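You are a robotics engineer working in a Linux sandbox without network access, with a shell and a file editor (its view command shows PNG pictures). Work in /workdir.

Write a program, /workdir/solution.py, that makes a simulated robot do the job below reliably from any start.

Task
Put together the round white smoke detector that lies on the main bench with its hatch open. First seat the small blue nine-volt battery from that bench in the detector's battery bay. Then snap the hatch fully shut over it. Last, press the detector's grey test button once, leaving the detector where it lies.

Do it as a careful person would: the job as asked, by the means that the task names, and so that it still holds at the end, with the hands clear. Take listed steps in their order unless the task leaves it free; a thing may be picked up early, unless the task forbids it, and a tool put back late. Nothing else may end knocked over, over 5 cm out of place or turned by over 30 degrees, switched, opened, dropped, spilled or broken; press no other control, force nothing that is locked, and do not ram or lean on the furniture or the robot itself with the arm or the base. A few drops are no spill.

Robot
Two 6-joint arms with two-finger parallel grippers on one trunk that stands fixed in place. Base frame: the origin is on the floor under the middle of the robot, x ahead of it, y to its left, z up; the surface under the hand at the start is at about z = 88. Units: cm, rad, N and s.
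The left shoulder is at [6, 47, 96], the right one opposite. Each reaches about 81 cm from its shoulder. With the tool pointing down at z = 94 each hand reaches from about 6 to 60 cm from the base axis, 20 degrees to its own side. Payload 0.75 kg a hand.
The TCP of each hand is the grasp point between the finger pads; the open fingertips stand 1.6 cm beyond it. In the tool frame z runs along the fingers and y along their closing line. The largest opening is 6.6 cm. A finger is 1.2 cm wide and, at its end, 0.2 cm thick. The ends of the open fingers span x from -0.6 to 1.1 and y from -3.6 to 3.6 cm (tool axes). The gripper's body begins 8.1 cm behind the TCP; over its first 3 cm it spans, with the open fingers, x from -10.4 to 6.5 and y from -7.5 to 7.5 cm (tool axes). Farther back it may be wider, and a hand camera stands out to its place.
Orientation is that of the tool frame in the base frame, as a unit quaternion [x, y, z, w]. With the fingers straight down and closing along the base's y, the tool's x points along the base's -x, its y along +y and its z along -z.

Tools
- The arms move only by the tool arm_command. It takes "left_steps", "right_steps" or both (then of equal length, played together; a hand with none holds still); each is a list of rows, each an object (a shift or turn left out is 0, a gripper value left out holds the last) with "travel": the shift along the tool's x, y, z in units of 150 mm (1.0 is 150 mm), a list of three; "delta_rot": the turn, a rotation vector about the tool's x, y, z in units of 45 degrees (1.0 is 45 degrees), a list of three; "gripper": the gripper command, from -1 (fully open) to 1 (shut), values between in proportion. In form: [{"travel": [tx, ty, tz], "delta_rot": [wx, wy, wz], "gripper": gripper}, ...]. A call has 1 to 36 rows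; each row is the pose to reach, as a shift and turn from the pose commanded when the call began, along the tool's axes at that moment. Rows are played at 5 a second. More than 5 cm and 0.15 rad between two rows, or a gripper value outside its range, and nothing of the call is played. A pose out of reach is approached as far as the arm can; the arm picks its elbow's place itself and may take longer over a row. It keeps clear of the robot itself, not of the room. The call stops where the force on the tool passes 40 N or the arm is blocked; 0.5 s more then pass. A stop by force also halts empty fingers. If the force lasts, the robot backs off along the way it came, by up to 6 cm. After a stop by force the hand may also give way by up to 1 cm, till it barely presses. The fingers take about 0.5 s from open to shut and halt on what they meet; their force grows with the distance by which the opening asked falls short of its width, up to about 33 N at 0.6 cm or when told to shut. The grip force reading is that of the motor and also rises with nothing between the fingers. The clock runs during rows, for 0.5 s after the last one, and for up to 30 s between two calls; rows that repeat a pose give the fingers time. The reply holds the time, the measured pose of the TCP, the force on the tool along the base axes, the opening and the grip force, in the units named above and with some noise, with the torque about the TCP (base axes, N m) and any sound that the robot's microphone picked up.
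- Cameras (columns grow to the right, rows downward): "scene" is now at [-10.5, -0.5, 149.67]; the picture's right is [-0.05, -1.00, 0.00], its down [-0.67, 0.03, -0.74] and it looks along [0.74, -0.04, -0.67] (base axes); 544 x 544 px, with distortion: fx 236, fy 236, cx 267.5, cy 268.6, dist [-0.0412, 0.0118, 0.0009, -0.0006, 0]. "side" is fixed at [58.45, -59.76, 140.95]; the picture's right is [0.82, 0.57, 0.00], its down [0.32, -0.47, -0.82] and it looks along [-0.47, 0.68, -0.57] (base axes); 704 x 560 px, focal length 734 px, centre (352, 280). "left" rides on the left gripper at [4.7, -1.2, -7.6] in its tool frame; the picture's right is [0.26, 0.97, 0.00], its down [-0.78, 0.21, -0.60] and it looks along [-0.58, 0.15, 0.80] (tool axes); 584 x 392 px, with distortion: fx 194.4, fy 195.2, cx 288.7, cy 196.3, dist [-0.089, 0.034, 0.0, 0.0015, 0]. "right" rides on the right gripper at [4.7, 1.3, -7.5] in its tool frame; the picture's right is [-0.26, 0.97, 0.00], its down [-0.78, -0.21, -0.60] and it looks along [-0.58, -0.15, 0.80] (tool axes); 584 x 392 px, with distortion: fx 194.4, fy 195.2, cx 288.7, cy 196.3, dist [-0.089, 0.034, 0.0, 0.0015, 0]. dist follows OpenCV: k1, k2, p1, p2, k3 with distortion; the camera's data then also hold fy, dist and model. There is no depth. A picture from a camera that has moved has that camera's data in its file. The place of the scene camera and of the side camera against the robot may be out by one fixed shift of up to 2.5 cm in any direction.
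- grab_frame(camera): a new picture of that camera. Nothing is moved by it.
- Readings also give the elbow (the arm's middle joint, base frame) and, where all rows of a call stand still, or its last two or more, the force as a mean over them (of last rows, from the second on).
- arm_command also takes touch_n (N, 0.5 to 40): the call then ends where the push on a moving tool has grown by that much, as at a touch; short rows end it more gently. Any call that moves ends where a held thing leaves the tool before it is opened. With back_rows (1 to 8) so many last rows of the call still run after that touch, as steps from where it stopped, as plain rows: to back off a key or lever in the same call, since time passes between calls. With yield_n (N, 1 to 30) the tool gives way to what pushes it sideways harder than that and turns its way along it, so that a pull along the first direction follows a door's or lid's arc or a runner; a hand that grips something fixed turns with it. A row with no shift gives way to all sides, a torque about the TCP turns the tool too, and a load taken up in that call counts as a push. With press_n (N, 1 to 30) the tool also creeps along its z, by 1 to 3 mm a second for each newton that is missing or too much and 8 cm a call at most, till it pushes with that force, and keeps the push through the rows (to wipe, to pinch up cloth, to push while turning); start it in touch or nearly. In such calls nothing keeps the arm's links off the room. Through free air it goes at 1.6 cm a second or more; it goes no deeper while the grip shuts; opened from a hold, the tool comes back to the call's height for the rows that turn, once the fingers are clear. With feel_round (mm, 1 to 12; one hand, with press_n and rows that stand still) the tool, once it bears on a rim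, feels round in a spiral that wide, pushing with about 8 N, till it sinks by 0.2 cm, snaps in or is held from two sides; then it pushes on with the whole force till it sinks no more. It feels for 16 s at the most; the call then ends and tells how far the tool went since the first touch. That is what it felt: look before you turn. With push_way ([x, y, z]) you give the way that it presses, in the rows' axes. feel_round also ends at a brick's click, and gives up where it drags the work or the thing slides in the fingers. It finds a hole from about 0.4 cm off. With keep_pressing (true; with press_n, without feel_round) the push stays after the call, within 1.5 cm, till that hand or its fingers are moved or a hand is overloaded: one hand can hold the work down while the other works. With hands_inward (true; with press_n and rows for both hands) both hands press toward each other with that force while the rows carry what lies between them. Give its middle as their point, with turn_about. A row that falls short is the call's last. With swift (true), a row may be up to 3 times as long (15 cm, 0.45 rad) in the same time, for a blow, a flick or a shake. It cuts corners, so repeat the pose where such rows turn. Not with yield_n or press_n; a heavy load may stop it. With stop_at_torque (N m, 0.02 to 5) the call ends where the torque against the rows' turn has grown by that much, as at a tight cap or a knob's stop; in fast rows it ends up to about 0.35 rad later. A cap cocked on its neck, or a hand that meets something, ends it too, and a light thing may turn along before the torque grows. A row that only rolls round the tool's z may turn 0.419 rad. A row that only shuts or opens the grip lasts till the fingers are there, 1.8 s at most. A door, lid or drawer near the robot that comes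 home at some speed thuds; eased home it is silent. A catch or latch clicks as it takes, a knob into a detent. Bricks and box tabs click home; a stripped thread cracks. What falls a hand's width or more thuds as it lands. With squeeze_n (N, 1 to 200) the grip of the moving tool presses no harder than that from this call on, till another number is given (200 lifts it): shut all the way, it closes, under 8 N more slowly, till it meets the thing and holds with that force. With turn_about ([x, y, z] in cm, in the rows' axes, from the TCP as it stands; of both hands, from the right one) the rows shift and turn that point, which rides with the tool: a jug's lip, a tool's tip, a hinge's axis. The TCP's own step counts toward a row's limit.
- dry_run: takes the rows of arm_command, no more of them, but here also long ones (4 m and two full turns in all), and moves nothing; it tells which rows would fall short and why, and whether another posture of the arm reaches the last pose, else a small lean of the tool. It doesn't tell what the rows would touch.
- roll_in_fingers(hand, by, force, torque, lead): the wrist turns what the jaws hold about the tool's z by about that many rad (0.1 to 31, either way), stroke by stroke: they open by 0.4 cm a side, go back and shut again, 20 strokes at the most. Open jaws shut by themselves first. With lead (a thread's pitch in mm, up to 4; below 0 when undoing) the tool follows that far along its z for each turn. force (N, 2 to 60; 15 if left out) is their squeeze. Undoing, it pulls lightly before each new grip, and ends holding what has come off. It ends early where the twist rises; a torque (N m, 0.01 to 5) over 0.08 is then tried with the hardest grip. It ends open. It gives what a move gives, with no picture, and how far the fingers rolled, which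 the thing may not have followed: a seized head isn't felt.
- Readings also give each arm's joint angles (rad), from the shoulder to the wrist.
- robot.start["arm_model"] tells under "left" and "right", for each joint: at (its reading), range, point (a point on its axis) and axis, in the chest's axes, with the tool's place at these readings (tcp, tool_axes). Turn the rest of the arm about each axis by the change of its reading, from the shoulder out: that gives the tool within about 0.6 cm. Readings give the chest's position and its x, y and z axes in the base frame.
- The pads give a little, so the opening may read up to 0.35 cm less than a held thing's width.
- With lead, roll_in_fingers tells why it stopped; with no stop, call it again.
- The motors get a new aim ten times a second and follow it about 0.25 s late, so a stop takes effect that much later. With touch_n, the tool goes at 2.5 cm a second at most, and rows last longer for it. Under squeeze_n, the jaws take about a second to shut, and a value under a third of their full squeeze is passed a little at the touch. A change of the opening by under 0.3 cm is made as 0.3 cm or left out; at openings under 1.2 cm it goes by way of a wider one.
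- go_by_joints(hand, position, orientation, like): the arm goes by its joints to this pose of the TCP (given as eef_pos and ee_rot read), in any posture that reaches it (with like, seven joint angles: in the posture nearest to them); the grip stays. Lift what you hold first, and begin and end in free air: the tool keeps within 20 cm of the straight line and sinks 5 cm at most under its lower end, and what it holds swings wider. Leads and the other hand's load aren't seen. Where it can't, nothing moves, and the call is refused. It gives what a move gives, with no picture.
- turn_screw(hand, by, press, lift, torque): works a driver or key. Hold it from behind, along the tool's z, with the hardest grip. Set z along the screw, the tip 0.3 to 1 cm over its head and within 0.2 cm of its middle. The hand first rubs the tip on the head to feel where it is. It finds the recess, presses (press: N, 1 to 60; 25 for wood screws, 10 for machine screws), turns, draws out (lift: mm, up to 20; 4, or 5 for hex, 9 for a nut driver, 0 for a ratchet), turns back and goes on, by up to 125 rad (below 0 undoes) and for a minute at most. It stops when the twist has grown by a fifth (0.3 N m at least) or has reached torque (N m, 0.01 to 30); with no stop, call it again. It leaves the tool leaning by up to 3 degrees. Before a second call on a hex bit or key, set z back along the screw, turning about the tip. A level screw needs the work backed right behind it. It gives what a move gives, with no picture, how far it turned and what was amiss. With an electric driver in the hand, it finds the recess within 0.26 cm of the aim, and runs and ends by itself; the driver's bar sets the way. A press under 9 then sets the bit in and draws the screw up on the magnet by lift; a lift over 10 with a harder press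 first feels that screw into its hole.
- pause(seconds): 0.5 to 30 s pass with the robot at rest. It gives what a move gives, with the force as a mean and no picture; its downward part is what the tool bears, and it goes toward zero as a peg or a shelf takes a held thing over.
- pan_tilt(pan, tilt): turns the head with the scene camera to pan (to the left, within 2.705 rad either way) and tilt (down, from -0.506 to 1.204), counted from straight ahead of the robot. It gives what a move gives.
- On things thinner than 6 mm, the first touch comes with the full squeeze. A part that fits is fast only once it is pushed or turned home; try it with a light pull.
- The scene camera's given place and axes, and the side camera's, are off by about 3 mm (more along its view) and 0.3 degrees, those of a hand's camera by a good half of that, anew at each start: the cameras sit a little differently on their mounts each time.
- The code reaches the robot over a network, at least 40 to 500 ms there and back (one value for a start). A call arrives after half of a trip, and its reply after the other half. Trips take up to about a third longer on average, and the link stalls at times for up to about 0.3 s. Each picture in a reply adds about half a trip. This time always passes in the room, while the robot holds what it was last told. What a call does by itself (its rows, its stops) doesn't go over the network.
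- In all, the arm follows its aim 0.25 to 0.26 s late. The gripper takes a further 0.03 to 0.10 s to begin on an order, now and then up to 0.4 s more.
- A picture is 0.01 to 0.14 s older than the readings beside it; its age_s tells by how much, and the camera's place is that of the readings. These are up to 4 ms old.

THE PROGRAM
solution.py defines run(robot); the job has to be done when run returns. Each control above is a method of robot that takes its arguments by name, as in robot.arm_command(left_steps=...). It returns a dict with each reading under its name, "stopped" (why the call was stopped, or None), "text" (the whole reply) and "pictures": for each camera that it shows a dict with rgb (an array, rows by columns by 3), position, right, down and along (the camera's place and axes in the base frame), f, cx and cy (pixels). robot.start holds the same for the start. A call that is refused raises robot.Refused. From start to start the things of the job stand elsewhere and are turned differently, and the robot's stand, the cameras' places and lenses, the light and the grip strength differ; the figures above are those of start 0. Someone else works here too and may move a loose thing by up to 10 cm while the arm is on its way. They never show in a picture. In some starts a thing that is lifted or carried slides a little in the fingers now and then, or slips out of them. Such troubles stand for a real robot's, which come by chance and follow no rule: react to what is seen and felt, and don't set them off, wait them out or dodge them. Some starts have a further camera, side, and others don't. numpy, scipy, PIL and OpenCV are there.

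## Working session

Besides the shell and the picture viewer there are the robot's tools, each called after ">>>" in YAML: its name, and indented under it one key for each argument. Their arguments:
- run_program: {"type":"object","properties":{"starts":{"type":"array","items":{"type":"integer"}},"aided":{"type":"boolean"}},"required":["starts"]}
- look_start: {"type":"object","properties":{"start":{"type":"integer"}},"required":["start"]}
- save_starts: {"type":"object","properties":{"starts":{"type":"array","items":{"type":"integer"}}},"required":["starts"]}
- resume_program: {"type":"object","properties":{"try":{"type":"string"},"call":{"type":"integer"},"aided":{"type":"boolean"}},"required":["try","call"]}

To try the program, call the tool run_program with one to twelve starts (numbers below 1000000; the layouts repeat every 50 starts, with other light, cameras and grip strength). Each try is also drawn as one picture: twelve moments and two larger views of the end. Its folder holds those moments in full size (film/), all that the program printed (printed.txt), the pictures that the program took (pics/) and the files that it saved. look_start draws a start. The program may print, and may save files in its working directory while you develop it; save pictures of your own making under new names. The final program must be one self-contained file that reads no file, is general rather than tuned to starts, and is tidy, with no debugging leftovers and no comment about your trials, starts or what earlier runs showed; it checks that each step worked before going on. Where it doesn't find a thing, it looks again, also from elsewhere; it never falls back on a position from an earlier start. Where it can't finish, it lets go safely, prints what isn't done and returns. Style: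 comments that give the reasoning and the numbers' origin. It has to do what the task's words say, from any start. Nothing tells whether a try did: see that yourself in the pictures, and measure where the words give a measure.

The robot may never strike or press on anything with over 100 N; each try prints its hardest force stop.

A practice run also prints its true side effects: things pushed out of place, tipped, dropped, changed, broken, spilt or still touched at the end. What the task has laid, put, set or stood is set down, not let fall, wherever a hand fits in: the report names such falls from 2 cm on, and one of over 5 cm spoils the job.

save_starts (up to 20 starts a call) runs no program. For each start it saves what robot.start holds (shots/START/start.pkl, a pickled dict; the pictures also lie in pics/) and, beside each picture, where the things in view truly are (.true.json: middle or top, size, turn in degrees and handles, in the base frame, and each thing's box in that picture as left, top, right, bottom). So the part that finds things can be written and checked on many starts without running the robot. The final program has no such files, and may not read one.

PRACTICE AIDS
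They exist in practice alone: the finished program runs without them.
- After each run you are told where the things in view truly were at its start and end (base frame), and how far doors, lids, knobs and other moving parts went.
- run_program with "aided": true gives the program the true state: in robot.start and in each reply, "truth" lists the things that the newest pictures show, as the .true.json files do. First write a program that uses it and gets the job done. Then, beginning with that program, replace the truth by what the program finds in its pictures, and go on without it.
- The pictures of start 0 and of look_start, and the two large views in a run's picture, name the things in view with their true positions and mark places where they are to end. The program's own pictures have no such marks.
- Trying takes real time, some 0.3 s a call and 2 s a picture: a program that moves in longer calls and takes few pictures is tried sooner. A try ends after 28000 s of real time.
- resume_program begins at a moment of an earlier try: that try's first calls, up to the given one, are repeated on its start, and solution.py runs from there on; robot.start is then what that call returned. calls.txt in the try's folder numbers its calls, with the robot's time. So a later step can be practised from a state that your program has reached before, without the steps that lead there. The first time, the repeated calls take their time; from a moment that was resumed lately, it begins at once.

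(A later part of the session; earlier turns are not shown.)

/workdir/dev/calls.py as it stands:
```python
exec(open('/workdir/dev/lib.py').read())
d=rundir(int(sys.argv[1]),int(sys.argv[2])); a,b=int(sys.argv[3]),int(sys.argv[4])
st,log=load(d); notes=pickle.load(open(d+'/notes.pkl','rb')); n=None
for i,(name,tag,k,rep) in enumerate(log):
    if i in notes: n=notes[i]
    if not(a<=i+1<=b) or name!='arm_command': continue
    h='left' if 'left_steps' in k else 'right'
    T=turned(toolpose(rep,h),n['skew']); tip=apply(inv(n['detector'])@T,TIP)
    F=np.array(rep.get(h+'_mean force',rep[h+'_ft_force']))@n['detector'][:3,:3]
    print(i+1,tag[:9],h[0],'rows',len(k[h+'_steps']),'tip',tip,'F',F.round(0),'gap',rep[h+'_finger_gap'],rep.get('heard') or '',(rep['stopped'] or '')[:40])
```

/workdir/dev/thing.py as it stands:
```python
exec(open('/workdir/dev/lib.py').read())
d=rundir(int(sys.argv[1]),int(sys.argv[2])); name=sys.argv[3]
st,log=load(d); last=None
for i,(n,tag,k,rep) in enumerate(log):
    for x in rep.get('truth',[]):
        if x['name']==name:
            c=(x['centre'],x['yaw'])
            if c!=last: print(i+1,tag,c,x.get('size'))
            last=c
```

```bash
cd /workdir && for s in 31 36 35; do echo == $s; python3 dev/thing.py 19 $s "smoke detector" | cut -c1-60; done; sed -n '/>> insert/,/>> shut/p' runs/019_start31/trace.txt | cut -c1-150; python3 dev/calls.py 19 31 22 38; tail -32 runs/019_start36/trace.txt | head -22 | cut -c1-150
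```

```text
== 31
1  ([35.0, 5.0, 89.8], -90.0) [14.0, 14.0, 3.6]
36 push_home ([35.1, 5.1, 89.8], -90.0) [14.0, 14.0, 3.6]
45 shut_hatch ([35.1, 5.2, 89.8], -90.0) [14.0, 14.0, 3.6]
46 shut_hatch ([35.0, 5.0, 89.8], -89.0) [14.0, 14.0, 3.6]
47 shut_hatch ([35.1, 6.2, 89.8], -96.0) [14.0, 14.0, 3.6]
53 press_button ([35.0, 6.2, 89.8], -96.0) [14.0, 14.0, 3.6]
== 36
1  ([40.0, 15.0, 89.8], -90.0) [14.0, 14.0, 3.6]
66 insert ([39.1, 15.6, 89.8], -83.0) [14.0, 14.0, 3.6]
71 push_home ([39.2, 15.6, 89.8], -83.0) [14.0, 14.0, 3.6]
80 shut_hatch ([39.2, 15.5, 89.8], -82.0) [14.0, 14.0, 3.6]
81 shut_hatch ([39.2, 15.5, 89.8], -83.0) [14.0, 14.0, 3.6]
88 press_button ([39.2, 15.6, 89.8], -82.0) [14.0, 14.0, 3.6
== 35
1  ([45.0, 0.0, 89.8], -90.0) [14.0, 14.0, 3.6]
31 insert ([45.0, -0.1, 89.8], -90.0) [14.0, 14.0, 3.6]
37 push_home ([44.8, -0.3, 89.8], -89.0) [14.0, 14.0, 3.6]
46 shut_hatch ([44.7, -0.3, 89.8], -89.0) [14.0, 14.0, 3.6]
52 press_button ([44.8, -0.3, 89.8], -89.0) [14.0, 14.0, 3.6
53 press_button ([44.6, -0.4, 89.8], -89.0) [14.0, 14.0, 3.6
>> insert #20 t=36
 #22 r look=True g4.8 d [34.9 5.6 87.8] y-88 | [1.3 -8.4 4.3] y-0 l2 | T [1.4 -8.5 4.3] y0 l2 d [35.0 5.0] y-90 h105
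 #24 r look=True g4.8 d [35.0 5.5 87.8] y-88 | [0.1 -8.5 5.1] y0 l0 | T [0.1 -8.5 5.1] y0 l2 d [35.0 5.0] y-90 h105
 #26 r look=True g4.8 d [34.9 5.3 87.9] y-88 | [0.1 -2.0 5.1] y-0 l0 | T [0.2 -2.0 5.1] y0 l1 d [35.0 5.0] y-90 h105
 #28 r look=True g4.8 d [35.0 5.3 88.2] y-88 | [-0.0 -2.0 4.1] y-0 l0 | T [-0.0 -2.0 4.2] y0 l1 d [35.0 5.0] y-90 h105
 #30 r look=True g4.8 d [34.9 5.3 87.9] y-88 | [0.4 -1.9 4.0] y0 l1 | T [0.5 -1.9 4.0] y0 l1 d [35.0 5.0] y-90 h105
 #34 r look=True g6.6 d [35.0 5.5 87.8] y-88 | [-0.1 -2.0 2.1] y0 l3 | T [-0.1 -2.2 2.0] y0 l0 d [35.0 5.0] y-90 h105
>> push_home #34 t=60
 #39 r look=True g6.6 d [35.0 5.6 87.8] y-88 | [-0.1 -2.0 2.1] y0 l2 | T [-0.1 -2.2 2.0] y0 l0 d [35.1 5.1] y-90 h105
>> shut_hatch #39 t=70
23 insert r rows 3 tip [ 0.15 -8.34  5.23] F [25. -6. -5.] gap 4.77  
25 insert r rows 11 tip [ 0.43 -1.95  5.25] F [ 28. -11.  -5.] gap 4.77  
27 insert r rows 4 tip [ 0.01 -1.86  4.51] F [-19.   7.   3.] gap 4.77  
29 insert r rows 3 tip [ 0.52 -1.8   3.8 ] F [-31.  11.   1.] gap 4.77  
31 insert r rows 3 tip [ 0.7  -1.72  4.16] F [-16.   6.  -2.] gap 5.18  
32 insert r rows 5 tip [ 0.72 -1.7   6.37] F [-1.  1. -7.] gap 5.18  
33 insert r rows 5 tip [ 0.02 -6.36  6.38] F [-28.   9.   2.] gap 6.59  
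35 push_home r rows 6 tip [ 2.17 -1.99  5.57] F [-28.  10.   3.] gap 0.0  
36 push_home r rows 11 tip [ 1.02 -1.59  3.42] F [ 2. -2. 17.] gap 0.0  
37 push_home r rows 6 tip [ 1.99 -1.95  6.92] F [-25.  10.   1.] gap 0.0  
38 push_home r rows 6 tip [-0.03 -6.35  6.48] F [27. -8. -6.] gap 6.59  
>> insert #41 t=68
#42 insert stopped in row 7 (left hand): the held thing left the tool; the commanded pose is now the measured one the held thing left the tool; the co
Trying again: the battery has slipped from the fingers.
>> let_go #42 t=71
>> inspect_detector #43 t=73
 #46 l inspect_d=True g6.6 d [40.2 14.9 87.9] y-88 | [8.4 -8.9 4.2] y4 l0 | T [11.8 -7.9 0.8] y3 l0 d [40.0 15.0] y-90 h105
>> locate_battery #46 t=77
 #48 l locate_ba=None g6.6 d [40.0 15.1 87.9] y-88 | [11.8 -8.0 0.7] y2 l3 | T [11.8 -7.9 0.8] y3 l0 d [40.0 15.0] y-90 h105
>> plan #48 t=80
   plan left yaw 90 tilt 25 -
>> pick #48 t=80
 #50 l look=True g6.6 d [39.5 15.2 87.9] y-88 | [11.7 -7.9 0.7] y2 l4 | T [11.8 -7.9 0.8] y3 l0 d [40.0 15.0] y-90 h105
 #52 l look=Fals g6.6 d [39.5 15.2 87.9] y-88 | [12.0 -7.8 0.8] y1 l3 | T [11.8 -7.9 0.8] y3 l0 d [40.0 15.0] y-90 h105
 #54 l look=Fals g6.6 d [39.5 15.2 87.9] y-88 | [12.0 -7.8 0.8] y1 l2 | T [11.8 -7.9 0.8] y3 l0 d [40.0 15.0] y-90 h105
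 #57 l look=Fals g4.8 d [39.5 15.2 87.9] y-88 | [11.8 -8.0 3.3] y1 l1 | T [11.6 -8.0 3.4] y3 l0 d [40.0 15.0] y-90 h105
>> insert #57 t=93
 #59 l look=True g4.8 d [40.1 14.9 87.9] y-89 | [0.4 -8.6 5.1] y2 l1 | T [0.3 -8.7 5.1] y1 l1 d [40.0 15.0] y-90 h105
 #61 l look=True g4.8 d [40.1 14.8 87.9] y-89 | [0.1 -2.3 4.9] y-0 l0 | T [0.0 -2.3 5.0] y0 l1 d [40.0 15.0] y-90 h105
 #63 l look=True g4.8 d [40.1 14.9 87.9] y-89 | [0.2 -1.9 5.1] y-0 l1 | T [0.1 -2.0 5.2] y0 l2 d [40.0 15.0] y-90 h105
 #65 l look=True g4.8 d [40.1 14.8 88.0] y-89 | [0.4 -2.0 3.8] y1 l1 | T [0.3 -2.0 3.8] y0 l1 d [40.0 15.0] y-90 h105
 #69 l look=True g6.5 d [39.3 15.5 87.9] y-82 | [-0.0 -1.9 2.0] y1 l5 | T [-0.0 -2.0 2.0] y0 l0 d [39.1 15.6] y-83 h104
>> push_home #69 t=109
```

```bash
cd /workdir && ls && wc -l src/* && cat src/10_geometry.py src/20_vision.py
```

```text
dev
pics
runs
shots
solution.py
src
src_v1
src_v2
start0
  138 src/10_geometry.py
  177 src/20_vision.py
  147 src/25_shapes.py
  192 src/27_search.py
  277 src/30_arm.py
  569 src/40_job.py
 1500 total
import contextlib
import copy
import functools
import itertools

import cv2
import numpy as np
from scipy.spatial import ConvexHull
from scipy.spatial.transform import Rotation as Rot

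inv = np.linalg.inv
norm = np.linalg.norm
UP = np.array([0.0, 0.0, 1.0])


class Trouble(Exception):
    """A step did not work out, but may on another try; the text says what was seen or felt."""


class Impasse(Exception):
    """A step did not work out, and trying again would not help."""


# ---------------------------------------------------------------------------
# Poses are 4 x 4 matrices, in cm.
# ---------------------------------------------------------------------------

def pose(position=(0, 0, 0), rotvec=(0, 0, 0)):
    T = np.eye(4)
    T[:3, :3] = Rot.from_rotvec(rotvec).as_matrix()
    T[:3, 3] = position
    return T


def flat(x, y, z, yaw=0.0):
    """A level pose."""
    return pose((x, y, z), (0, 0, yaw))


def shifted(T, by):
    return pose(by) @ T


def turned(T, R):
    """T with its axes turned by the rotation matrix R, and its place kept."""
    T = T.copy()
    T[:3, :3] = R @ T[:3, :3]
    return T


def tipping(a, b):
    """The rotation matrix that takes the unit vector a to b, which is near it."""
    return Rot.from_rotvec(np.cross(a, b)).as_matrix()


def apply(T, points):
    return np.asarray(points, float) @ T[:3, :3].T + T[:3, 3]


def rotvec_of(T):
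    return Rot.from_matrix(T[:3, :3]).as_rotvec()


def yaw_of(T):
    return np.arctan2(T[1, 0], T[0, 0])


def lean_of(T):
    """Degrees between a pose's z and the vertical."""
    return np.degrees(np.arccos(np.clip(T[2, 2], -1, 1)))


def levelled(T, z):
    return flat(T[0, 3], T[1, 3], z, yaw_of(T))


def differs(A, B, cm, degrees):
    """Whether two poses are farther apart than that."""
    return norm(A[:3, 3] - B[:3, 3]) > cm or np.degrees(norm(rotvec_of(inv(A) @ B))) > degrees


def unit(v):
    return v / np.maximum(norm(v, axis=-1, keepdims=True), 1e-9)


def wrapped(angle):
    return (angle + np.pi) % (2 * np.pi) - np.pi


def circle(x, y, z, radius, count=24):
    angles = np.linspace(0, 2 * np.pi, count + 1)
    return np.column_stack([x + radius * np.cos(angles), y + radius * np.sin(angles), np.full(count + 1, z)])


def box(xs, ys, zs):
    return np.array([(x, y, z) for x in xs for y in ys for z in zs], float)


def rounded(xs, ys, zs, radius):
    """The corners of a box with rounded edges."""
    core = box(*[(low + radius, high - radius) for low, high in (xs, ys, zs)])
    return (core[:, None] + radius * unit(box(*[(-1, 0, 1)] * 3))).reshape(-1, 3)


class Solid:
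    """A convex body."""

    def __init__(self, corners, planes=None):
        self.corners = corners
        self.planes = np.unique(ConvexHull(corners).equations.round(6), axis=0) if planes is None else planes

    def moved(self, T):
        return Solid(apply(T, self.corners), self.planes @ inv(T))

    def distance(self, points):
        """How far points lie outside it, at the least."""
        return (points @ self.planes[:, :3].T + self.planes[:, 3]).max(-1)

    def outline(self, eye):
        """Its closed silhouette, anticlockwise as seen from eye."""
        rays = self.corners - eye
        along = unit(rays.mean(0))
        across = unit(np.cross(along, (0.6, 0.8, 0.01)))
        seen = rays @ np.column_stack([across, np.cross(across, along)]) / (rays @ along)[:, None]
        order = ConvexHull(seen).vertices
        return self.corners[np.r_[order, order[0]]]

    def hides(self, points, eye):
        """Which points lie behind it, by more than the 0.25 cm that its own edges may."""
        rays = points - eye
        rate = rays @ self.planes[:, :3].T
        cut = -(self.planes @ np.r_[eye, 1]) / np.where(np.abs(rate) < 1e-9, 1e-9, rate)
        enter, leave = np.where(rate < 0, cut, 0).max(1), np.where(rate < 0, 1, cut).min(1)
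        return enter < np.minimum(leave, 1 - 0.25 / norm(rays, axis=1))


def hidden(points, eye, solids):
    return np.any([np.zeros(len(points), bool)] + [solid.hides(points, eye) for solid in solids], axis=0)


# ---------------------------------------------------------------------------
# Seeing: the edges of a shape are laid over a picture and pulled onto the
# picture's edges. As the shape's size is known, that also gives its distance.
# ---------------------------------------------------------------------------

# Kinds of edge, as weights on four measures taken across it in log brightness: grey step,
# its size, step towards blue, and ridge. They are scaled so that a clear edge scores 1.
# 'Inside' is the left of an edge's direction, as the camera sees it.
DARK_INSIDE = (-12, 0, 0, 0)
BLACK_INSIDE = (-3, 0, 0, 0)
BLUE_INSIDE = (0, 0, 8, 0)
WHITE_INSIDE = (0, 0, 20, 0)
ANY_EDGE = (0, 10, 10, 0)
DARK_LINE = (0, 0, 0, -16)
BRIGHT_LINE = (0, 0, 0, 30)


def edges(path, kind, width=0.0, step=0.3):
    """Samples along a line of points: rows of place, direction, kind and line width."""
    path, rows = np.asarray(path, float), []
    for a, b in zip(path, path[1:]):
        count = round(norm(b - a) / step)
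        rows += [np.r_[a + (b - a) * (i + 0.5) / count, unit(b - a), kind, width] for i in range(count)]
    return np.reshape(rows, (-1, 11))


def camera_pose(picture):
    axes = np.column_stack([picture['right'], picture['down'], picture['along']])
    return pose(picture['position'], Rot.from_matrix(axes).as_rotvec())


class View:
    """A picture taken from the pose T, with the solids known to stand in its way."""

    def __init__(self, picture, T, solids=()):
        self.T, self.eye, self.solids = T, T[:3, 3], list(solids)
        self.focal = np.array([picture['f'], picture.get('fy', picture['f'])])
        self.centre = np.array([picture['cx'], picture['cy']])
        self.dist = np.array(picture.get('dist', np.zeros(5)), float)
        self.size = np.array(picture['rgb'].shape[1::-1])
        # In log brightness, a shadow or a colour cast leaves the steps as they are.
        light = np.log(cv2.GaussianBlur(picture['rgb'].astype(np.float32), (0, 0), 0.6) + 20)
        self.layers = np.dstack([light.mean(2), light[..., 2] - light[..., 0]])

    def behind(self, solids, T):
        """The same view, with these solids at the pose T in its way as well."""
        view = copy.copy(self)
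        view.solids = self.solids + [solid.moved(T) for solid in solids]
        return view

    def pixels(self, points):
        local = (points - self.eye) @ self.T[:3, :3]
        x, y = np.moveaxis(np.clip(local[..., :2] / np.maximum(local[..., 2:], 0.1), -3, 3), -1, 0)
        k1, k2, p1, p2, k3 = self.dist
        r = x * x + y * y
        radial = 1 + r * (k1 + r * (k2 + r * k3))
        bent = np.stack([x * radial + 2 * p1 * x * y + p2 * (r + 2 * x * x),
                         y * radial + 2 * p2 * x * y + p1 * (r + 2 * y * y)], -1)
        return bent * self.focal + self.centre

    def on_plane(self, pixels, z):
        """Where the rays through these pixels meet the level z."""
        bent = ((pixels - self.centre) / self.focal).reshape(-1, 1, 2)
        rays = np.insert(cv2.undistortPoints(bent, np.eye(3), self.dist)[:, 0], 2, 1, axis=1) @ self.T[:3, :3].T
        return self.eye + rays * ((z - self.eye[2]) / np.minimum(rays[:, 2], -1e-3))[:, None]

    def shows(self, points):
        pixels = self.pixels(points)
        inside = ((pixels > 4) & (pixels < self.size - 5)).all(-1)
        return inside & ~hidden(points, self.eye, self.solids)

    def colours(self, pixels):
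        """Greyness and blueness at a two-dimensional array of pixels."""
        return cv2.remap(self.layers, pixels.astype(np.float32), None, cv2.INTER_LINEAR,
                         borderMode=cv2.BORDER_REPLICATE)

    def project(self, T, marks):
        """The marks' places in the room, and their places, directions and normals in the picture."""
        points, ways = apply(T, marks[:, :3]), marks[:, 3:6] @ T[:3, :3].T
        at = self.pixels(points)
        along = unit(self.pixels(points + 0.02 * ways) - at)
        return points, at, along, along[:, ::-1] * (1, -1)

    def match(self, T, marks, reach):
        """For each mark: its normal in the picture, where its edge is, and how clear that is."""
        points, at, along, normal = self.project(T, marks)
        half = np.maximum(marks[:, 10] * self.focal[0] / norm(points - self.eye, axis=1), 1.3)
        offsets = np.arange(-reach - 0.5, reach + 0.6, 0.5)

        def profile(side):
            line = at[:, None] + normal[:, None] * (offsets + side * half[:, None])[..., None]
            return np.mean([self.colours(line + k * along[:, None]) for k in (-1, 0, 1)], axis=0)

        outside, middle, inside = profile(-1), profile(0), profile(1)
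        step, ridge = inside - outside, middle - (inside + outside) / 2
        measures = np.stack([step[..., 0], np.abs(step[..., 0]), step[..., 1], ridge[..., 0]], -1)
        response = np.einsum('nsk,nk->ns', measures, marks[:, 6:10])
        before, here, after = response[:, :-2], response[:, 1:-1], response[:, 2:]
        peak = (here > before) & (here >= after)
        # An edge farther off has to be much stronger than a near one to count.
        strength = np.maximum(here, 0) * peak
        best = np.argmax(np.log1p(strength) * (1 - 0.6 * (offsets[1:-1] / reach) ** 2), axis=1)
        pick = np.arange(len(marks)), best
        bend = np.minimum((before - 2 * here + after)[pick], -1e-6)
        offset = offsets[best + 1] + 0.25 * np.clip((before - after)[pick] / bend, -1, 1)
        return normal, at + normal * offset[:, None], np.tanh(strength[pick])

    def visible(self, shape, T):
        """A shape's marks that are in sight, and not on an edge that is seen end on."""
        eye = apply(inv(T), self.eye)
        marks = shape(eye)
        across = np.abs((unit(marks[:, :3] - eye) * marks[:, 3:6]).sum(1)) < 0.9
        return marks[across & self.shows(apply(T, marks[:, :3]))]

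    def score(self, shape, T, reach=1.0):
        """The share of a shape's visible edges that the picture bears out."""
        marks = self.visible(shape, T)
        return self.match(T, marks, reach)[2].sum() / max(len(marks), 30) if len(marks) else 0.0

    def search(self, shape, T, span, count):
        """T, shifted by up to span cm to the best few places for a fit to begin at."""
        marks = shape(apply(inv(T), self.eye))
        marks = marks[marks[:, 9] == 0][::2]
        points, _, _, normal = self.project(T, marks)
        shifts = box(*[np.linspace(-span, span, 13)] * 3)
        at = self.pixels(points + shifts[:, None])
        # Colours are compared a grid step apart, so that no edge falls between two shifts.
        apart = np.maximum(span / 12 * self.focal[0] / norm(points - self.eye, axis=1), 1.5)
        inside, outside = (np.float32(at + side * normal * apart[:, None]) for side in (1, -1))
        grey, blue = np.moveaxis(self.colours(inside) - self.colours(outside), -1, 0)
        clear = np.tanh(np.maximum(grey * marks[:, 6] + np.abs(grey) * marks[:, 7] + blue * marks[:, 8], 0))
        free = self.free()
        seen = cv2.remap(free, inside, None, cv2.INTER_NEAREST) & cv2.remap(free, outside, None, cv2.INTER_NEAREST)
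        votes = ((clear - 0.5) * seen).sum(1)
        best = []
        for _ in range(count):
            best.append(shifts[np.argmax(votes)])
            votes[norm(shifts - best[-1], axis=1) < span / 3] = -np.inf
        return [shifted(T, shift) for shift in best]

    def free(self):
        """Which pixels no solid covers."""
        free = np.ones(self.size[::-1], np.uint8)
        for solid in self.solids:
            outline = edges(solid.outline(self.eye), ANY_EDGE, step=0.1)[:, :3]
            cv2.fillPoly(free, [self.pixels(outline).round().astype(np.int32)], 0)
        return free

    def fit(self, shape, T, spread, reaches, expected=None):
        """Pull a shape from the pose T onto the picture, looking so many pixels far in turn.

        spread says how far the pose may be from the expected one: in cm along, and in
        degrees about, that pose's own axes.
        """
        expected = T if expected is None else expected
        stiffness = 1 / np.r_[spread[:3], np.radians(spread[3:])] ** 2
        nudges = [pose(d[:3], d[3:]) for d in 1e-4 * np.eye(6)]
        for reach in reaches:
            marks = self.visible(shape, T)
            if len(marks) < 12:
                break
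            normal, found, clear = self.match(T, marks, reach)

            def misses(T):
                return ((self.pixels(apply(T, marks[:, :3])) - found) * normal).sum(1)

            J = np.column_stack([(misses(T @ nudge) - misses(T)) / 1e-4 for nudge in nudges])
            for tolerance in np.array([1.0, 0.5, 0.3, 0.3]) * reach:
                miss, off = misses(T), inv(expected) @ T
                # Neighbouring marks err together, so each counts as good to 1 px at best.
                weight = clear ** 2 / (1 + (miss / tolerance) ** 2) ** 2 / max(1.0, reach / 3) ** 2
                step = -np.linalg.solve(J.T * weight @ J + np.diag(stiffness),
                                        J.T * weight @ miss + stiffness * np.r_[off[:3, 3], rotvec_of(off)])
                T = T @ pose(step[:3], step[3:])
        return T
```

```bash
cd /workdir && cat src/25_shapes.py src/27_search.py
```

```text
# ---------------------------------------------------------------------------
# The shapes, as measured in close-ups. Each is a function of the eye's place.
# ---------------------------------------------------------------------------

def finger_edges(gap):
    """The three straight edges that each fingertip shows its own camera; tool frame."""
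    path = np.array([(1.51, 1.71, -1.9), (0.85, 0.03, 1.6), (-0.18, 0.03, 1.6), (-1.29, 0.33, -1.4)])
    path[:, 1] += gap / 2
    return np.vstack([edges((path * (1, side, 1))[::side], BLACK_INSIDE, step=0.15) for side in (1, -1)])


@functools.cache
def finger_solids(gap):
    """Both fingers with 0.1 cm to spare; tool frame."""
    corners = np.array([(0.95, -0.07, 1.7), (0.95, 0.2, 1.7), (-0.3, -0.07, 1.7), (2.9, 0.3, -5.5),
                        (2.9, 2.6, -5.5), (2.2, 3.0, -5.5), (-3.6, 0.8, -7.1), (-3.6, 3.4, -7.1)])
    corners[:, 1] += gap / 2
    return [Solid(corners * (1, side, 1)) for side in (1, -1)]


# The gripper's body, from its data, and the camera on it; tool frame.
HAND_BODY = [Solid(box((-10.4, 6.5), (-7.5, 7.5), (-20, -8.1))), Solid(box((2, 9), (-4.5, 4.5), (-14, -6)))]

# The battery: origin in its middle, x towards the studs, z through the label.
BATTERY = np.array([4.85, 2.6, 1.7])
BATTERY_BODY = Solid(rounded((-2.45, 2.22), (-1.32, 1.32), (-0.85, 0.85), 0.17))
BATTERY_TOP = edges(box((-2.45, 2.22), (-1.32, 1.32), [0.7])[[0, 2, 3, 1, 0]], BLUE_INSIDE, step=0.15)
BATTERY_BOX = Solid(box((-2.5, 2.5), (-1.4, 1.4), (-0.9, 0.9)))


def battery_label():
    """The middle lines of the label's strokes: '9 V' over 'ALKALINE'."""
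    top, base = -0.37, -0.89
    thin = [[(x + side * 0.235, base - 0.04), (x + side * 0.05, top - 0.04)]
            for x in (-1.89, -0.28) for side in (-1, 1)]
    thin += [[(x, top), (x, base), (x + 0.34, base)] for x in (-1.49, 0.1)]
    thin += [[(x, top), (x, base)] for x in (-1.03, 0.59)]
    thin += [[(0.82, base), (0.82, top), (1.21, base), (1.21, top)],
             [(1.83, top), (1.44, top), (1.44, base), (1.83, base)]]
    bold = [circle(-0.93, 0.68, 0, 0.29, 10)[:, :2],
            [(-0.6, 0.49), (-0.65, 0.18), (-0.85, -0.02), (-1.13, 0.01)],
            [(0.15, 0.98), (0.44, 0.1)], [(0.65, 0.1), (0.93, 0.98)]]
    return np.vstack([edges(np.insert(np.array(stroke), 2, 0.86, axis=1), BRIGHT_LINE, width, 0.15)
                      for strokes, width in ((thin, 0.08), (bold, 0.14)) for stroke in strokes])


LABEL = battery_label()
# A 0.05 cm grid over the label, and where it has ink.
FACE = np.insert(np.dstack(np.meshgrid(np.arange(-2.15, 2.0, 0.05), np.arange(-1.1, 1.15, 0.05))), 2, 0.86, axis=2)
INK = (norm(FACE[:, :, None] - LABEL[:, :3], axis=-1) < 0.04 + LABEL[:, 10] / 2).any(-1).astype(np.float32)


def battery_outline(eye):
    """The top is blue; the sides, lit only by the bench, are just dark."""
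    sides = edges(BATTERY_BODY.outline(eye), BLACK_INSIDE, step=0.2)
    return np.vstack([BATTERY_TOP, sides[sides[:, 2] < 0.3]])


def battery_top(eye):
    return BATTERY_TOP


def battery_print(eye):
    return LABEL


def battery_face(eye):
    return np.vstack([BATTERY_TOP, LABEL])


# The detector: origin under its middle, x towards the contact springs, y towards the button.
RADIUS, DECK = 7.0, 1.3                          # the round base, and the height of its top
RIM = 3.6                                        # height of the bay's walls
BAY_X, BAY_Y = (-2.45, 3.3), (-3.5, -0.5)
SEAT = flat(-0.03, -2.0, 2.05)                   # the seated battery
HINGE = np.array([0.0, 0.3, 3.7])
HATCH_OPEN = 105.0
BUTTON = np.array([-1.0, 3.0, 4.7])              # middle of its top
LAMP = np.array([-3.55, 2.85, 4.05])

HOUSING = Solid(rounded((-4.6, 4.6), (0.4, 4.7), (0, 4.0), 0.6))
KNOB = Solid(np.vstack([circle(*BUTTON[:2], z, 1.1, 16)[1:] for z in (4.0, 4.65)]))
VENT = Solid(box((-4.0, 4.0), (4.9, 5.3), (2.0, 3.23)))
WALLS = [Solid(box(xs, ys, (DECK, RIM))) for xs, ys in (
    ((-4.16, BAY_X[0]), (-4.94, 0.3)), ((BAY_X[1], 4.16), (-4.94, 0.3)),
    (BAY_X, (-4.94, BAY_Y[0])), (BAY_X, (BAY_Y[1], 0.3)))]
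# The hatch, seen from its hinge when shut.
PLATE = Solid(box((-4.19, 4.19), (-5.5, -0.06), (-0.17, -0.03)))
TAB = Solid(box((-1.46, 1.46), (-7.07, -5.44), (-0.17, 0.24)))

DISC_MARKS = edges(circle(0, 0, DECK, RADIUS, 80), WHITE_INSIDE, step=0.5)
TOP_MARKS = np.vstack(
    [edges(circle(*LAMP, 0.4, 10), BLACK_INSIDE)]
    + [edges(box(xs, ys, [3.95]), DARK_LINE, 0.1, 0.2) for xs, ys in (      # the straight strokes of 'TEST'
        ((1.53, 2.13), [3.24]), ([1.83], (2.57, 3.17)), ((3.47, 4.07), [3.24]), ([3.77], (2.57, 3.17)),
        ((2.3, 2.75), [3.24]), ([2.28], (2.62, 3.24)), ((2.3, 2.75), [2.62]))])
BAY_MARKS = np.vstack(
    [edges(box(BAY_X, BAY_Y, [RIM])[[0, 2, 3, 1, 0]], DARK_INSIDE, step=0.2),
     edges(box((-4.16, 4.16), (-4.94, 0.2), [RIM])[[1, 0, 2, 3]], ANY_EDGE, step=0.5)]
    + [edges(box(xs, ys, [RIM]), DARK_LINE, 0.08) for xs, ys in (           # seams between the walls
        ([-3.29], (-4.8, 0.1)), ([3.29], (-4.8, -3.6)), ([3.29], (-0.4, 0.1)),
        ((-3.2, -2.55), [-3.5]), ((-3.2, -2.55), [-0.5]))])


def hatch_pose(angle):
    return pose(HINGE, (-np.radians(angle), 0, 0))


def disc_edges(eye):
    return DISC_MARKS


class Detector:
    """The detector's shape with its hatch at an angle."""

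    def __init__(self, angle):
        self.angle = angle
        self.hatch = [part.moved(hatch_pose(angle)) for part in (PLATE, TAB)]
        self.solids = [HOUSING, KNOB] + WALLS + self.hatch
        # Points along its outer edges, for keeping a hand clear of it.
        ridges = [circle(0, 0, DECK, RADIUS), box((-4.16, 4.16), (-4.94, 0.3), [RIM])[[0, 1, 3, 2, 0]],
                  box((-4.4, 4.4), (0.5, 5.2), [4.2])[[0, 1, 3, 2, 0]], [BUTTON, LAMP]]
        ridges += [part.corners[[1, 5, 7, 3, 1]] for part in self.hatch]
        self.points = np.vstack([edges(ridge, ANY_EDGE, step=1.0)[:, :3] for ridge in ridges])

    def unhidden(self, eye, *marks):
        marks = np.vstack(marks)
        return marks[~hidden(marks[:, :3], eye, self.solids)]

    def disc_edges(self, eye):
        return self.unhidden(eye, DISC_MARKS)

    def hatch_edges(self, eye):
        marks = self.unhidden(eye, *[edges(part.outline(eye), ANY_EDGE) for part in self.hatch])
        # Along the hinge, white meets white.
        return marks[norm(marks[:, 1:3] - HINGE[1:], axis=1) > 0.4]

    def body_edges(self, eye):
        """The fixed edges that tell how it is turned."""
        bay = [BAY_MARKS] if self.angle > 45 else []
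        return self.unhidden(eye, TOP_MARKS, edges(KNOB.outline(eye), ANY_EDGE),
                             edges(VENT.outline(eye), BLACK_INSIDE), *bay)

    def edges(self, eye):
        return np.vstack([self.disc_edges(eye), self.body_edges(eye), self.hatch_edges(eye)])


# ---------------------------------------------------------------------------
# Finding the things in a picture
# ---------------------------------------------------------------------------

BENCH = 88.0
CELL = 0.5
READ = 0.42                           # the label correlates by 0.45 to 0.9, or under 0.3 the wrong way round


def bench_map(view, z):
    """The arms' part of the bench, seen from above: each cell's place and colours."""
    x, y = np.meshgrid(np.arange(5, 80, CELL), np.arange(-70, 70, CELL))
    places = np.dstack([x, y, np.full_like(x, z)])
    colours = view.colours(view.pixels(places))
    colours[~view.shows(places.reshape(-1, 3)).reshape(x.shape)] = np.nan
    return places, colours


def spot_discs(view):
    """Poses, best first, where the inside of a 14 cm circle is whiter than the wood round it."""
    places, colours = bench_map(view, BENCH + DECK)
    # The arms and the robot's stand are far darker than wood or white, and say nothing.
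    blue = np.where(colours[..., 0] > np.nanpercentile(colours[..., 0], 90) - 0.7, colours[..., 1], np.nan)
    votes = np.zeros(blue.shape, np.float32)
    for way in circle(0, 0, 0, 1, 32)[1:, 1::-1]:
        inner, outer = (np.roll(blue, -np.rint(way * radius / CELL).astype(int), (0, 1))
                        for radius in (RADIUS - 1.0, RADIUS + 1.2))
        votes += np.nan_to_num(np.tanh((inner - outer) / 0.07)) / 32
    votes = cv2.GaussianBlur(votes, (0, 0), 1.0)
    peaks = (votes == cv2.dilate(votes, np.ones((15, 15)))) & (votes > 0.33)
    # The corner of a white board gets votes too, but has no round edge.
    discs = [view.fit(disc_edges, pose(place - DECK * UP), (1.5, 1.5, 0.7, 1.5, 1.5, 0.1), (5, 3, 2))
             for place in places[peaks][np.argsort(-votes[peaks])][:10]]
    scored = sorted(((view.score(disc_edges, T), T) for T in discs), key=lambda item: -item[0])
    return [T for score, T in scored if score > 0.45]


def fit_detector(view, shape, guesses):
    """The best fit from these poses, or None. Right poses score 0.7 to 0.95."""
    fits = []
    for guess in guesses:
        T = view.fit(shape.edges, guess, (1, 1, 1, 3, 3, 4), (9, 6, 4, 2, 2))
        # The base's edge tells the distance, and the parts on it the turn.
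        turn = max(view.score(shape.body_edges, T), view.score(shape.hatch_edges, T))
        if min(view.score(shape.disc_edges, T), turn) > 0.55 and lean_of(T) < 9:
            fits.append((view.score(shape.edges, T), T))
    score, T = max(fits, key=lambda fit: fit[0], default=(0, None))
    return T if score > 0.62 and len(view.visible(shape.edges, T)) > 90 else None


def follow_detector(view, shape, guess):
    """The detector's pose within 3 cm of a guess, or None."""
    return fit_detector(view, shape, [guess] + view.search(shape.edges, guess, 3.0, 4))


def find_detector(view, shape):
    """The detector's pose, wherever and however it lies in the picture, or None."""
    for disc in spot_discs(view)[:2]:
        turns = [disc @ flat(0, 0, 0, yaw) for yaw in np.radians(np.arange(0, 360, 5))]
        turns.sort(key=lambda T: -view.score(shape.body_edges, T, 2.0))
        found = fit_detector(view, shape, turns[:6])
        if found is not None:
            return found
    return None


def wood_colour(view):
    """The usual greyness and blueness of the bench's brighter half."""
    _, colours = bench_map(view, BENCH)
    return np.nanmedian(colours[colours[..., 0] > np.nanpercentile(colours[..., 0], 50)], axis=0)


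def spot_batteries(view, z):
    """Level poses, likeliest first, of patches of about the battery's size at height z."""
    grey, blue = np.moveaxis(view.layers - wood_colour(view), -1, 0)
    # Glare can bleach the top till it is only as blue as white is; the sides stay dark.
    odd = (blue + 0.2 * np.maximum(-grey, 0)) * view.free()
    found = []
    for level in (0.45, 0.3, 0.18, 0.11):
        mask = cv2.morphologyEx((odd > level).astype(np.uint8), cv2.MORPH_CLOSE, np.ones((3, 3)))
        for contour in cv2.findContours(mask, cv2.RETR_LIST, cv2.CHAIN_APPROX_NONE)[0]:
            if len(contour) < 12 or cv2.contourArea(contour, True) > 0:
                continue
            border = view.on_plane(contour[:, 0].astype(float), z)
            (x, y), sides, angle = cv2.minAreaRect(border[:, :2].astype(np.float32))
            if 1.3 < min(sides) < 6 and 3 < max(sides) < 9 and 5 < x < 80 and abs(y) < 70:
                T = flat(x, y, z, np.radians(angle + 90 * (sides[1] > sides[0])))
                found.append(view.fit(battery_outline, T, (1, 1, 0.5, 2, 2, 20), (4, 3, 2)))
    found.sort(key=lambda T: -view.score(battery_outline, T))
    return [T for i, T in enumerate(found) if all(differs(T, better, 3.0, 180) for better in found[:i])]


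def label_match(view, T):
    """How well the label's print correlates with the picture."""
    points = apply(T, FACE)
    seen = view.shows(points.reshape(-1, 3)).reshape(INK.shape)
    if seen.mean() < 0.3 or apply(inv(T), view.eye)[2] < 2:
        return 0.0

    def blurred(image, size):
        return cv2.GaussianBlur(image * seen, (0, 0), size) / (cv2.GaussianBlur(np.float32(seen), (0, 0), size) + 1e-3)

    def detail(image, floor):
        # What has the size of a stroke, with its contrast evened out; that leaves glare out.
        strokes = blurred(image, 2) - blurred(image, 5)
        strokes = (strokes / (np.sqrt(blurred(strokes ** 2, 10)) + floor))[seen]
        return unit(strokes - strokes.mean())

    return detail(view.colours(view.pixels(points))[..., 0], 0.003) @ detail(INK, 0.1)


def fit_battery(view, guesses, span):
    """The best fit within span cm of these poses, with its scores for outline and label.

    Only the top is used: in the bay, the dark gaps would be taken for the dark sides.
    """
    fits, spread = [], (1, 1, 1, 6, 6, 10)
    for guess in guesses:
        for start in [guess] + view.search(battery_top, guess, span, 3):
            rough = view.fit(battery_top, start, spread, (6, 4, 2))
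            # A highlight on the rounded edge can mislead the outline, so the print gets a try too.
            for T in (rough, view.fit(battery_print, rough, spread, (4, 3, 2), start)):
                T = view.fit(battery_face, T, spread, (2, 1.5, 1.5), start)
                whole = len(view.visible(battery_top, T)) > 50
                fits.append((T, view.score(battery_top, T) * whole, label_match(view, T)))
    return max(fits, key=lambda fit: fit[1] / 2 + fit[2])


def find_battery(view, z):
    """The battery's pose, wherever it lies in the picture near the height z, or None."""
    patches = spot_batteries(view, z)[:3]
    # Most likely it lies flat; after a slip it may lean on something.
    for leans in ([(0, 0, 0)], [(0.45, 0, 0), (-0.45, 0, 0), (0, 0.45, 0), (0, -0.45, 0)]):
        for patch in patches:
            guesses = [patch @ flat(0, 0, 0, yaw) @ pose(rotvec=lean) for yaw in (0, np.pi) for lean in leans]
            T, outline, label = fit_battery(view, guesses, 1.5)
            if outline > 0.4 and label > READ:
                return T
    return None


def follow_battery(view, guesses, span):
    """The battery's pose, expected near one of the guesses, or None."""
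    T, outline, label = fit_battery(view, guesses, span)
    if outline > 0.4 and label > READ:
        return T
    found = find_battery(view, guesses[0][2, 3])
    # Glare can wipe out the label; a clear outline in the expected place will do then.
    return T if found is None and outline > 0.8 and label > 0.2 else found


def find_neighbours(view, battery, detector):
    """Points on white things other than the detector near the battery, taken to be as high as it is."""
    steps = np.arange(-7, 7, 0.25)
    places = battery[:3, 3] + box(steps, steps, [BATTERY[2] / 2])
    other = (BATTERY_BOX.moved(battery).distance(places) > 0.3) & (norm(places - detector[:3, 3], axis=1) > RADIUS + 1.5)
    seen = view.behind([BATTERY_BOX], battery).shows(places) & other
    grey, blue = np.moveaxis(view.colours(view.pixels(places[None]))[0] - wood_colour(view), -1, 0)
    # White is bluer than wood by 0.08 or more; what is under 2 cm across is glare or a fringe.
    white = np.uint8(seen & (blue > 0.07) & (grey > -0.35)).reshape(len(steps), -1)
    return places[cv2.morphologyEx(white, cv2.MORPH_OPEN, np.ones((9, 9))).ravel() > 0]


def hatch_angle(view, T):
    """The angle, in degrees, at which the hatch's outline fits the picture best."""
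    def score(angle, reach):
        return view.score(Detector(angle).hatch_edges, T, reach)

    coarse = max(np.arange(0, HATCH_OPEN + 1, 5), key=lambda angle: score(angle, 2.0))
    return max(np.clip(coarse + np.arange(-4, 5), 0, HATCH_OPEN), key=lambda angle: score(angle, 1.0))


class Bench:
    """Where a picture shows bare wood."""

    def __init__(self, view):
        self.places, colours = bench_map(view, BENCH)
        grey, blue = np.moveaxis(colours, -1, 0)
        lit = grey > np.nanpercentile(grey, 90) - 0.6
        # Wood is what most lit cells look like; white things are bluer by 0.08 or more.
        near = lit & (self.places[..., 0] < 50)
        bare = lit & (np.abs(blue - np.median(blue[near]) + 0.025) < 0.075)
        # The median filter takes out knots and seams; the bench is the largest piece left.
        _, pieces = cv2.connectedComponents(cv2.medianBlur(bare.astype(np.uint8), 5))
        bare = np.uint8(pieces == 1 + np.argmax(np.bincount(pieces.ravel(), minlength=2)[1:]))
        self.room = cv2.distanceTransform(np.pad(bare, 1), cv2.DIST_L2, 5)[1:-1, 1:-1] * CELL

    def spots(self, room):
        """Places, 3 cm apart, with so many cm of bare wood all round."""
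        return self.places[::6, ::6][self.room[::6, ::6] >= room]
```

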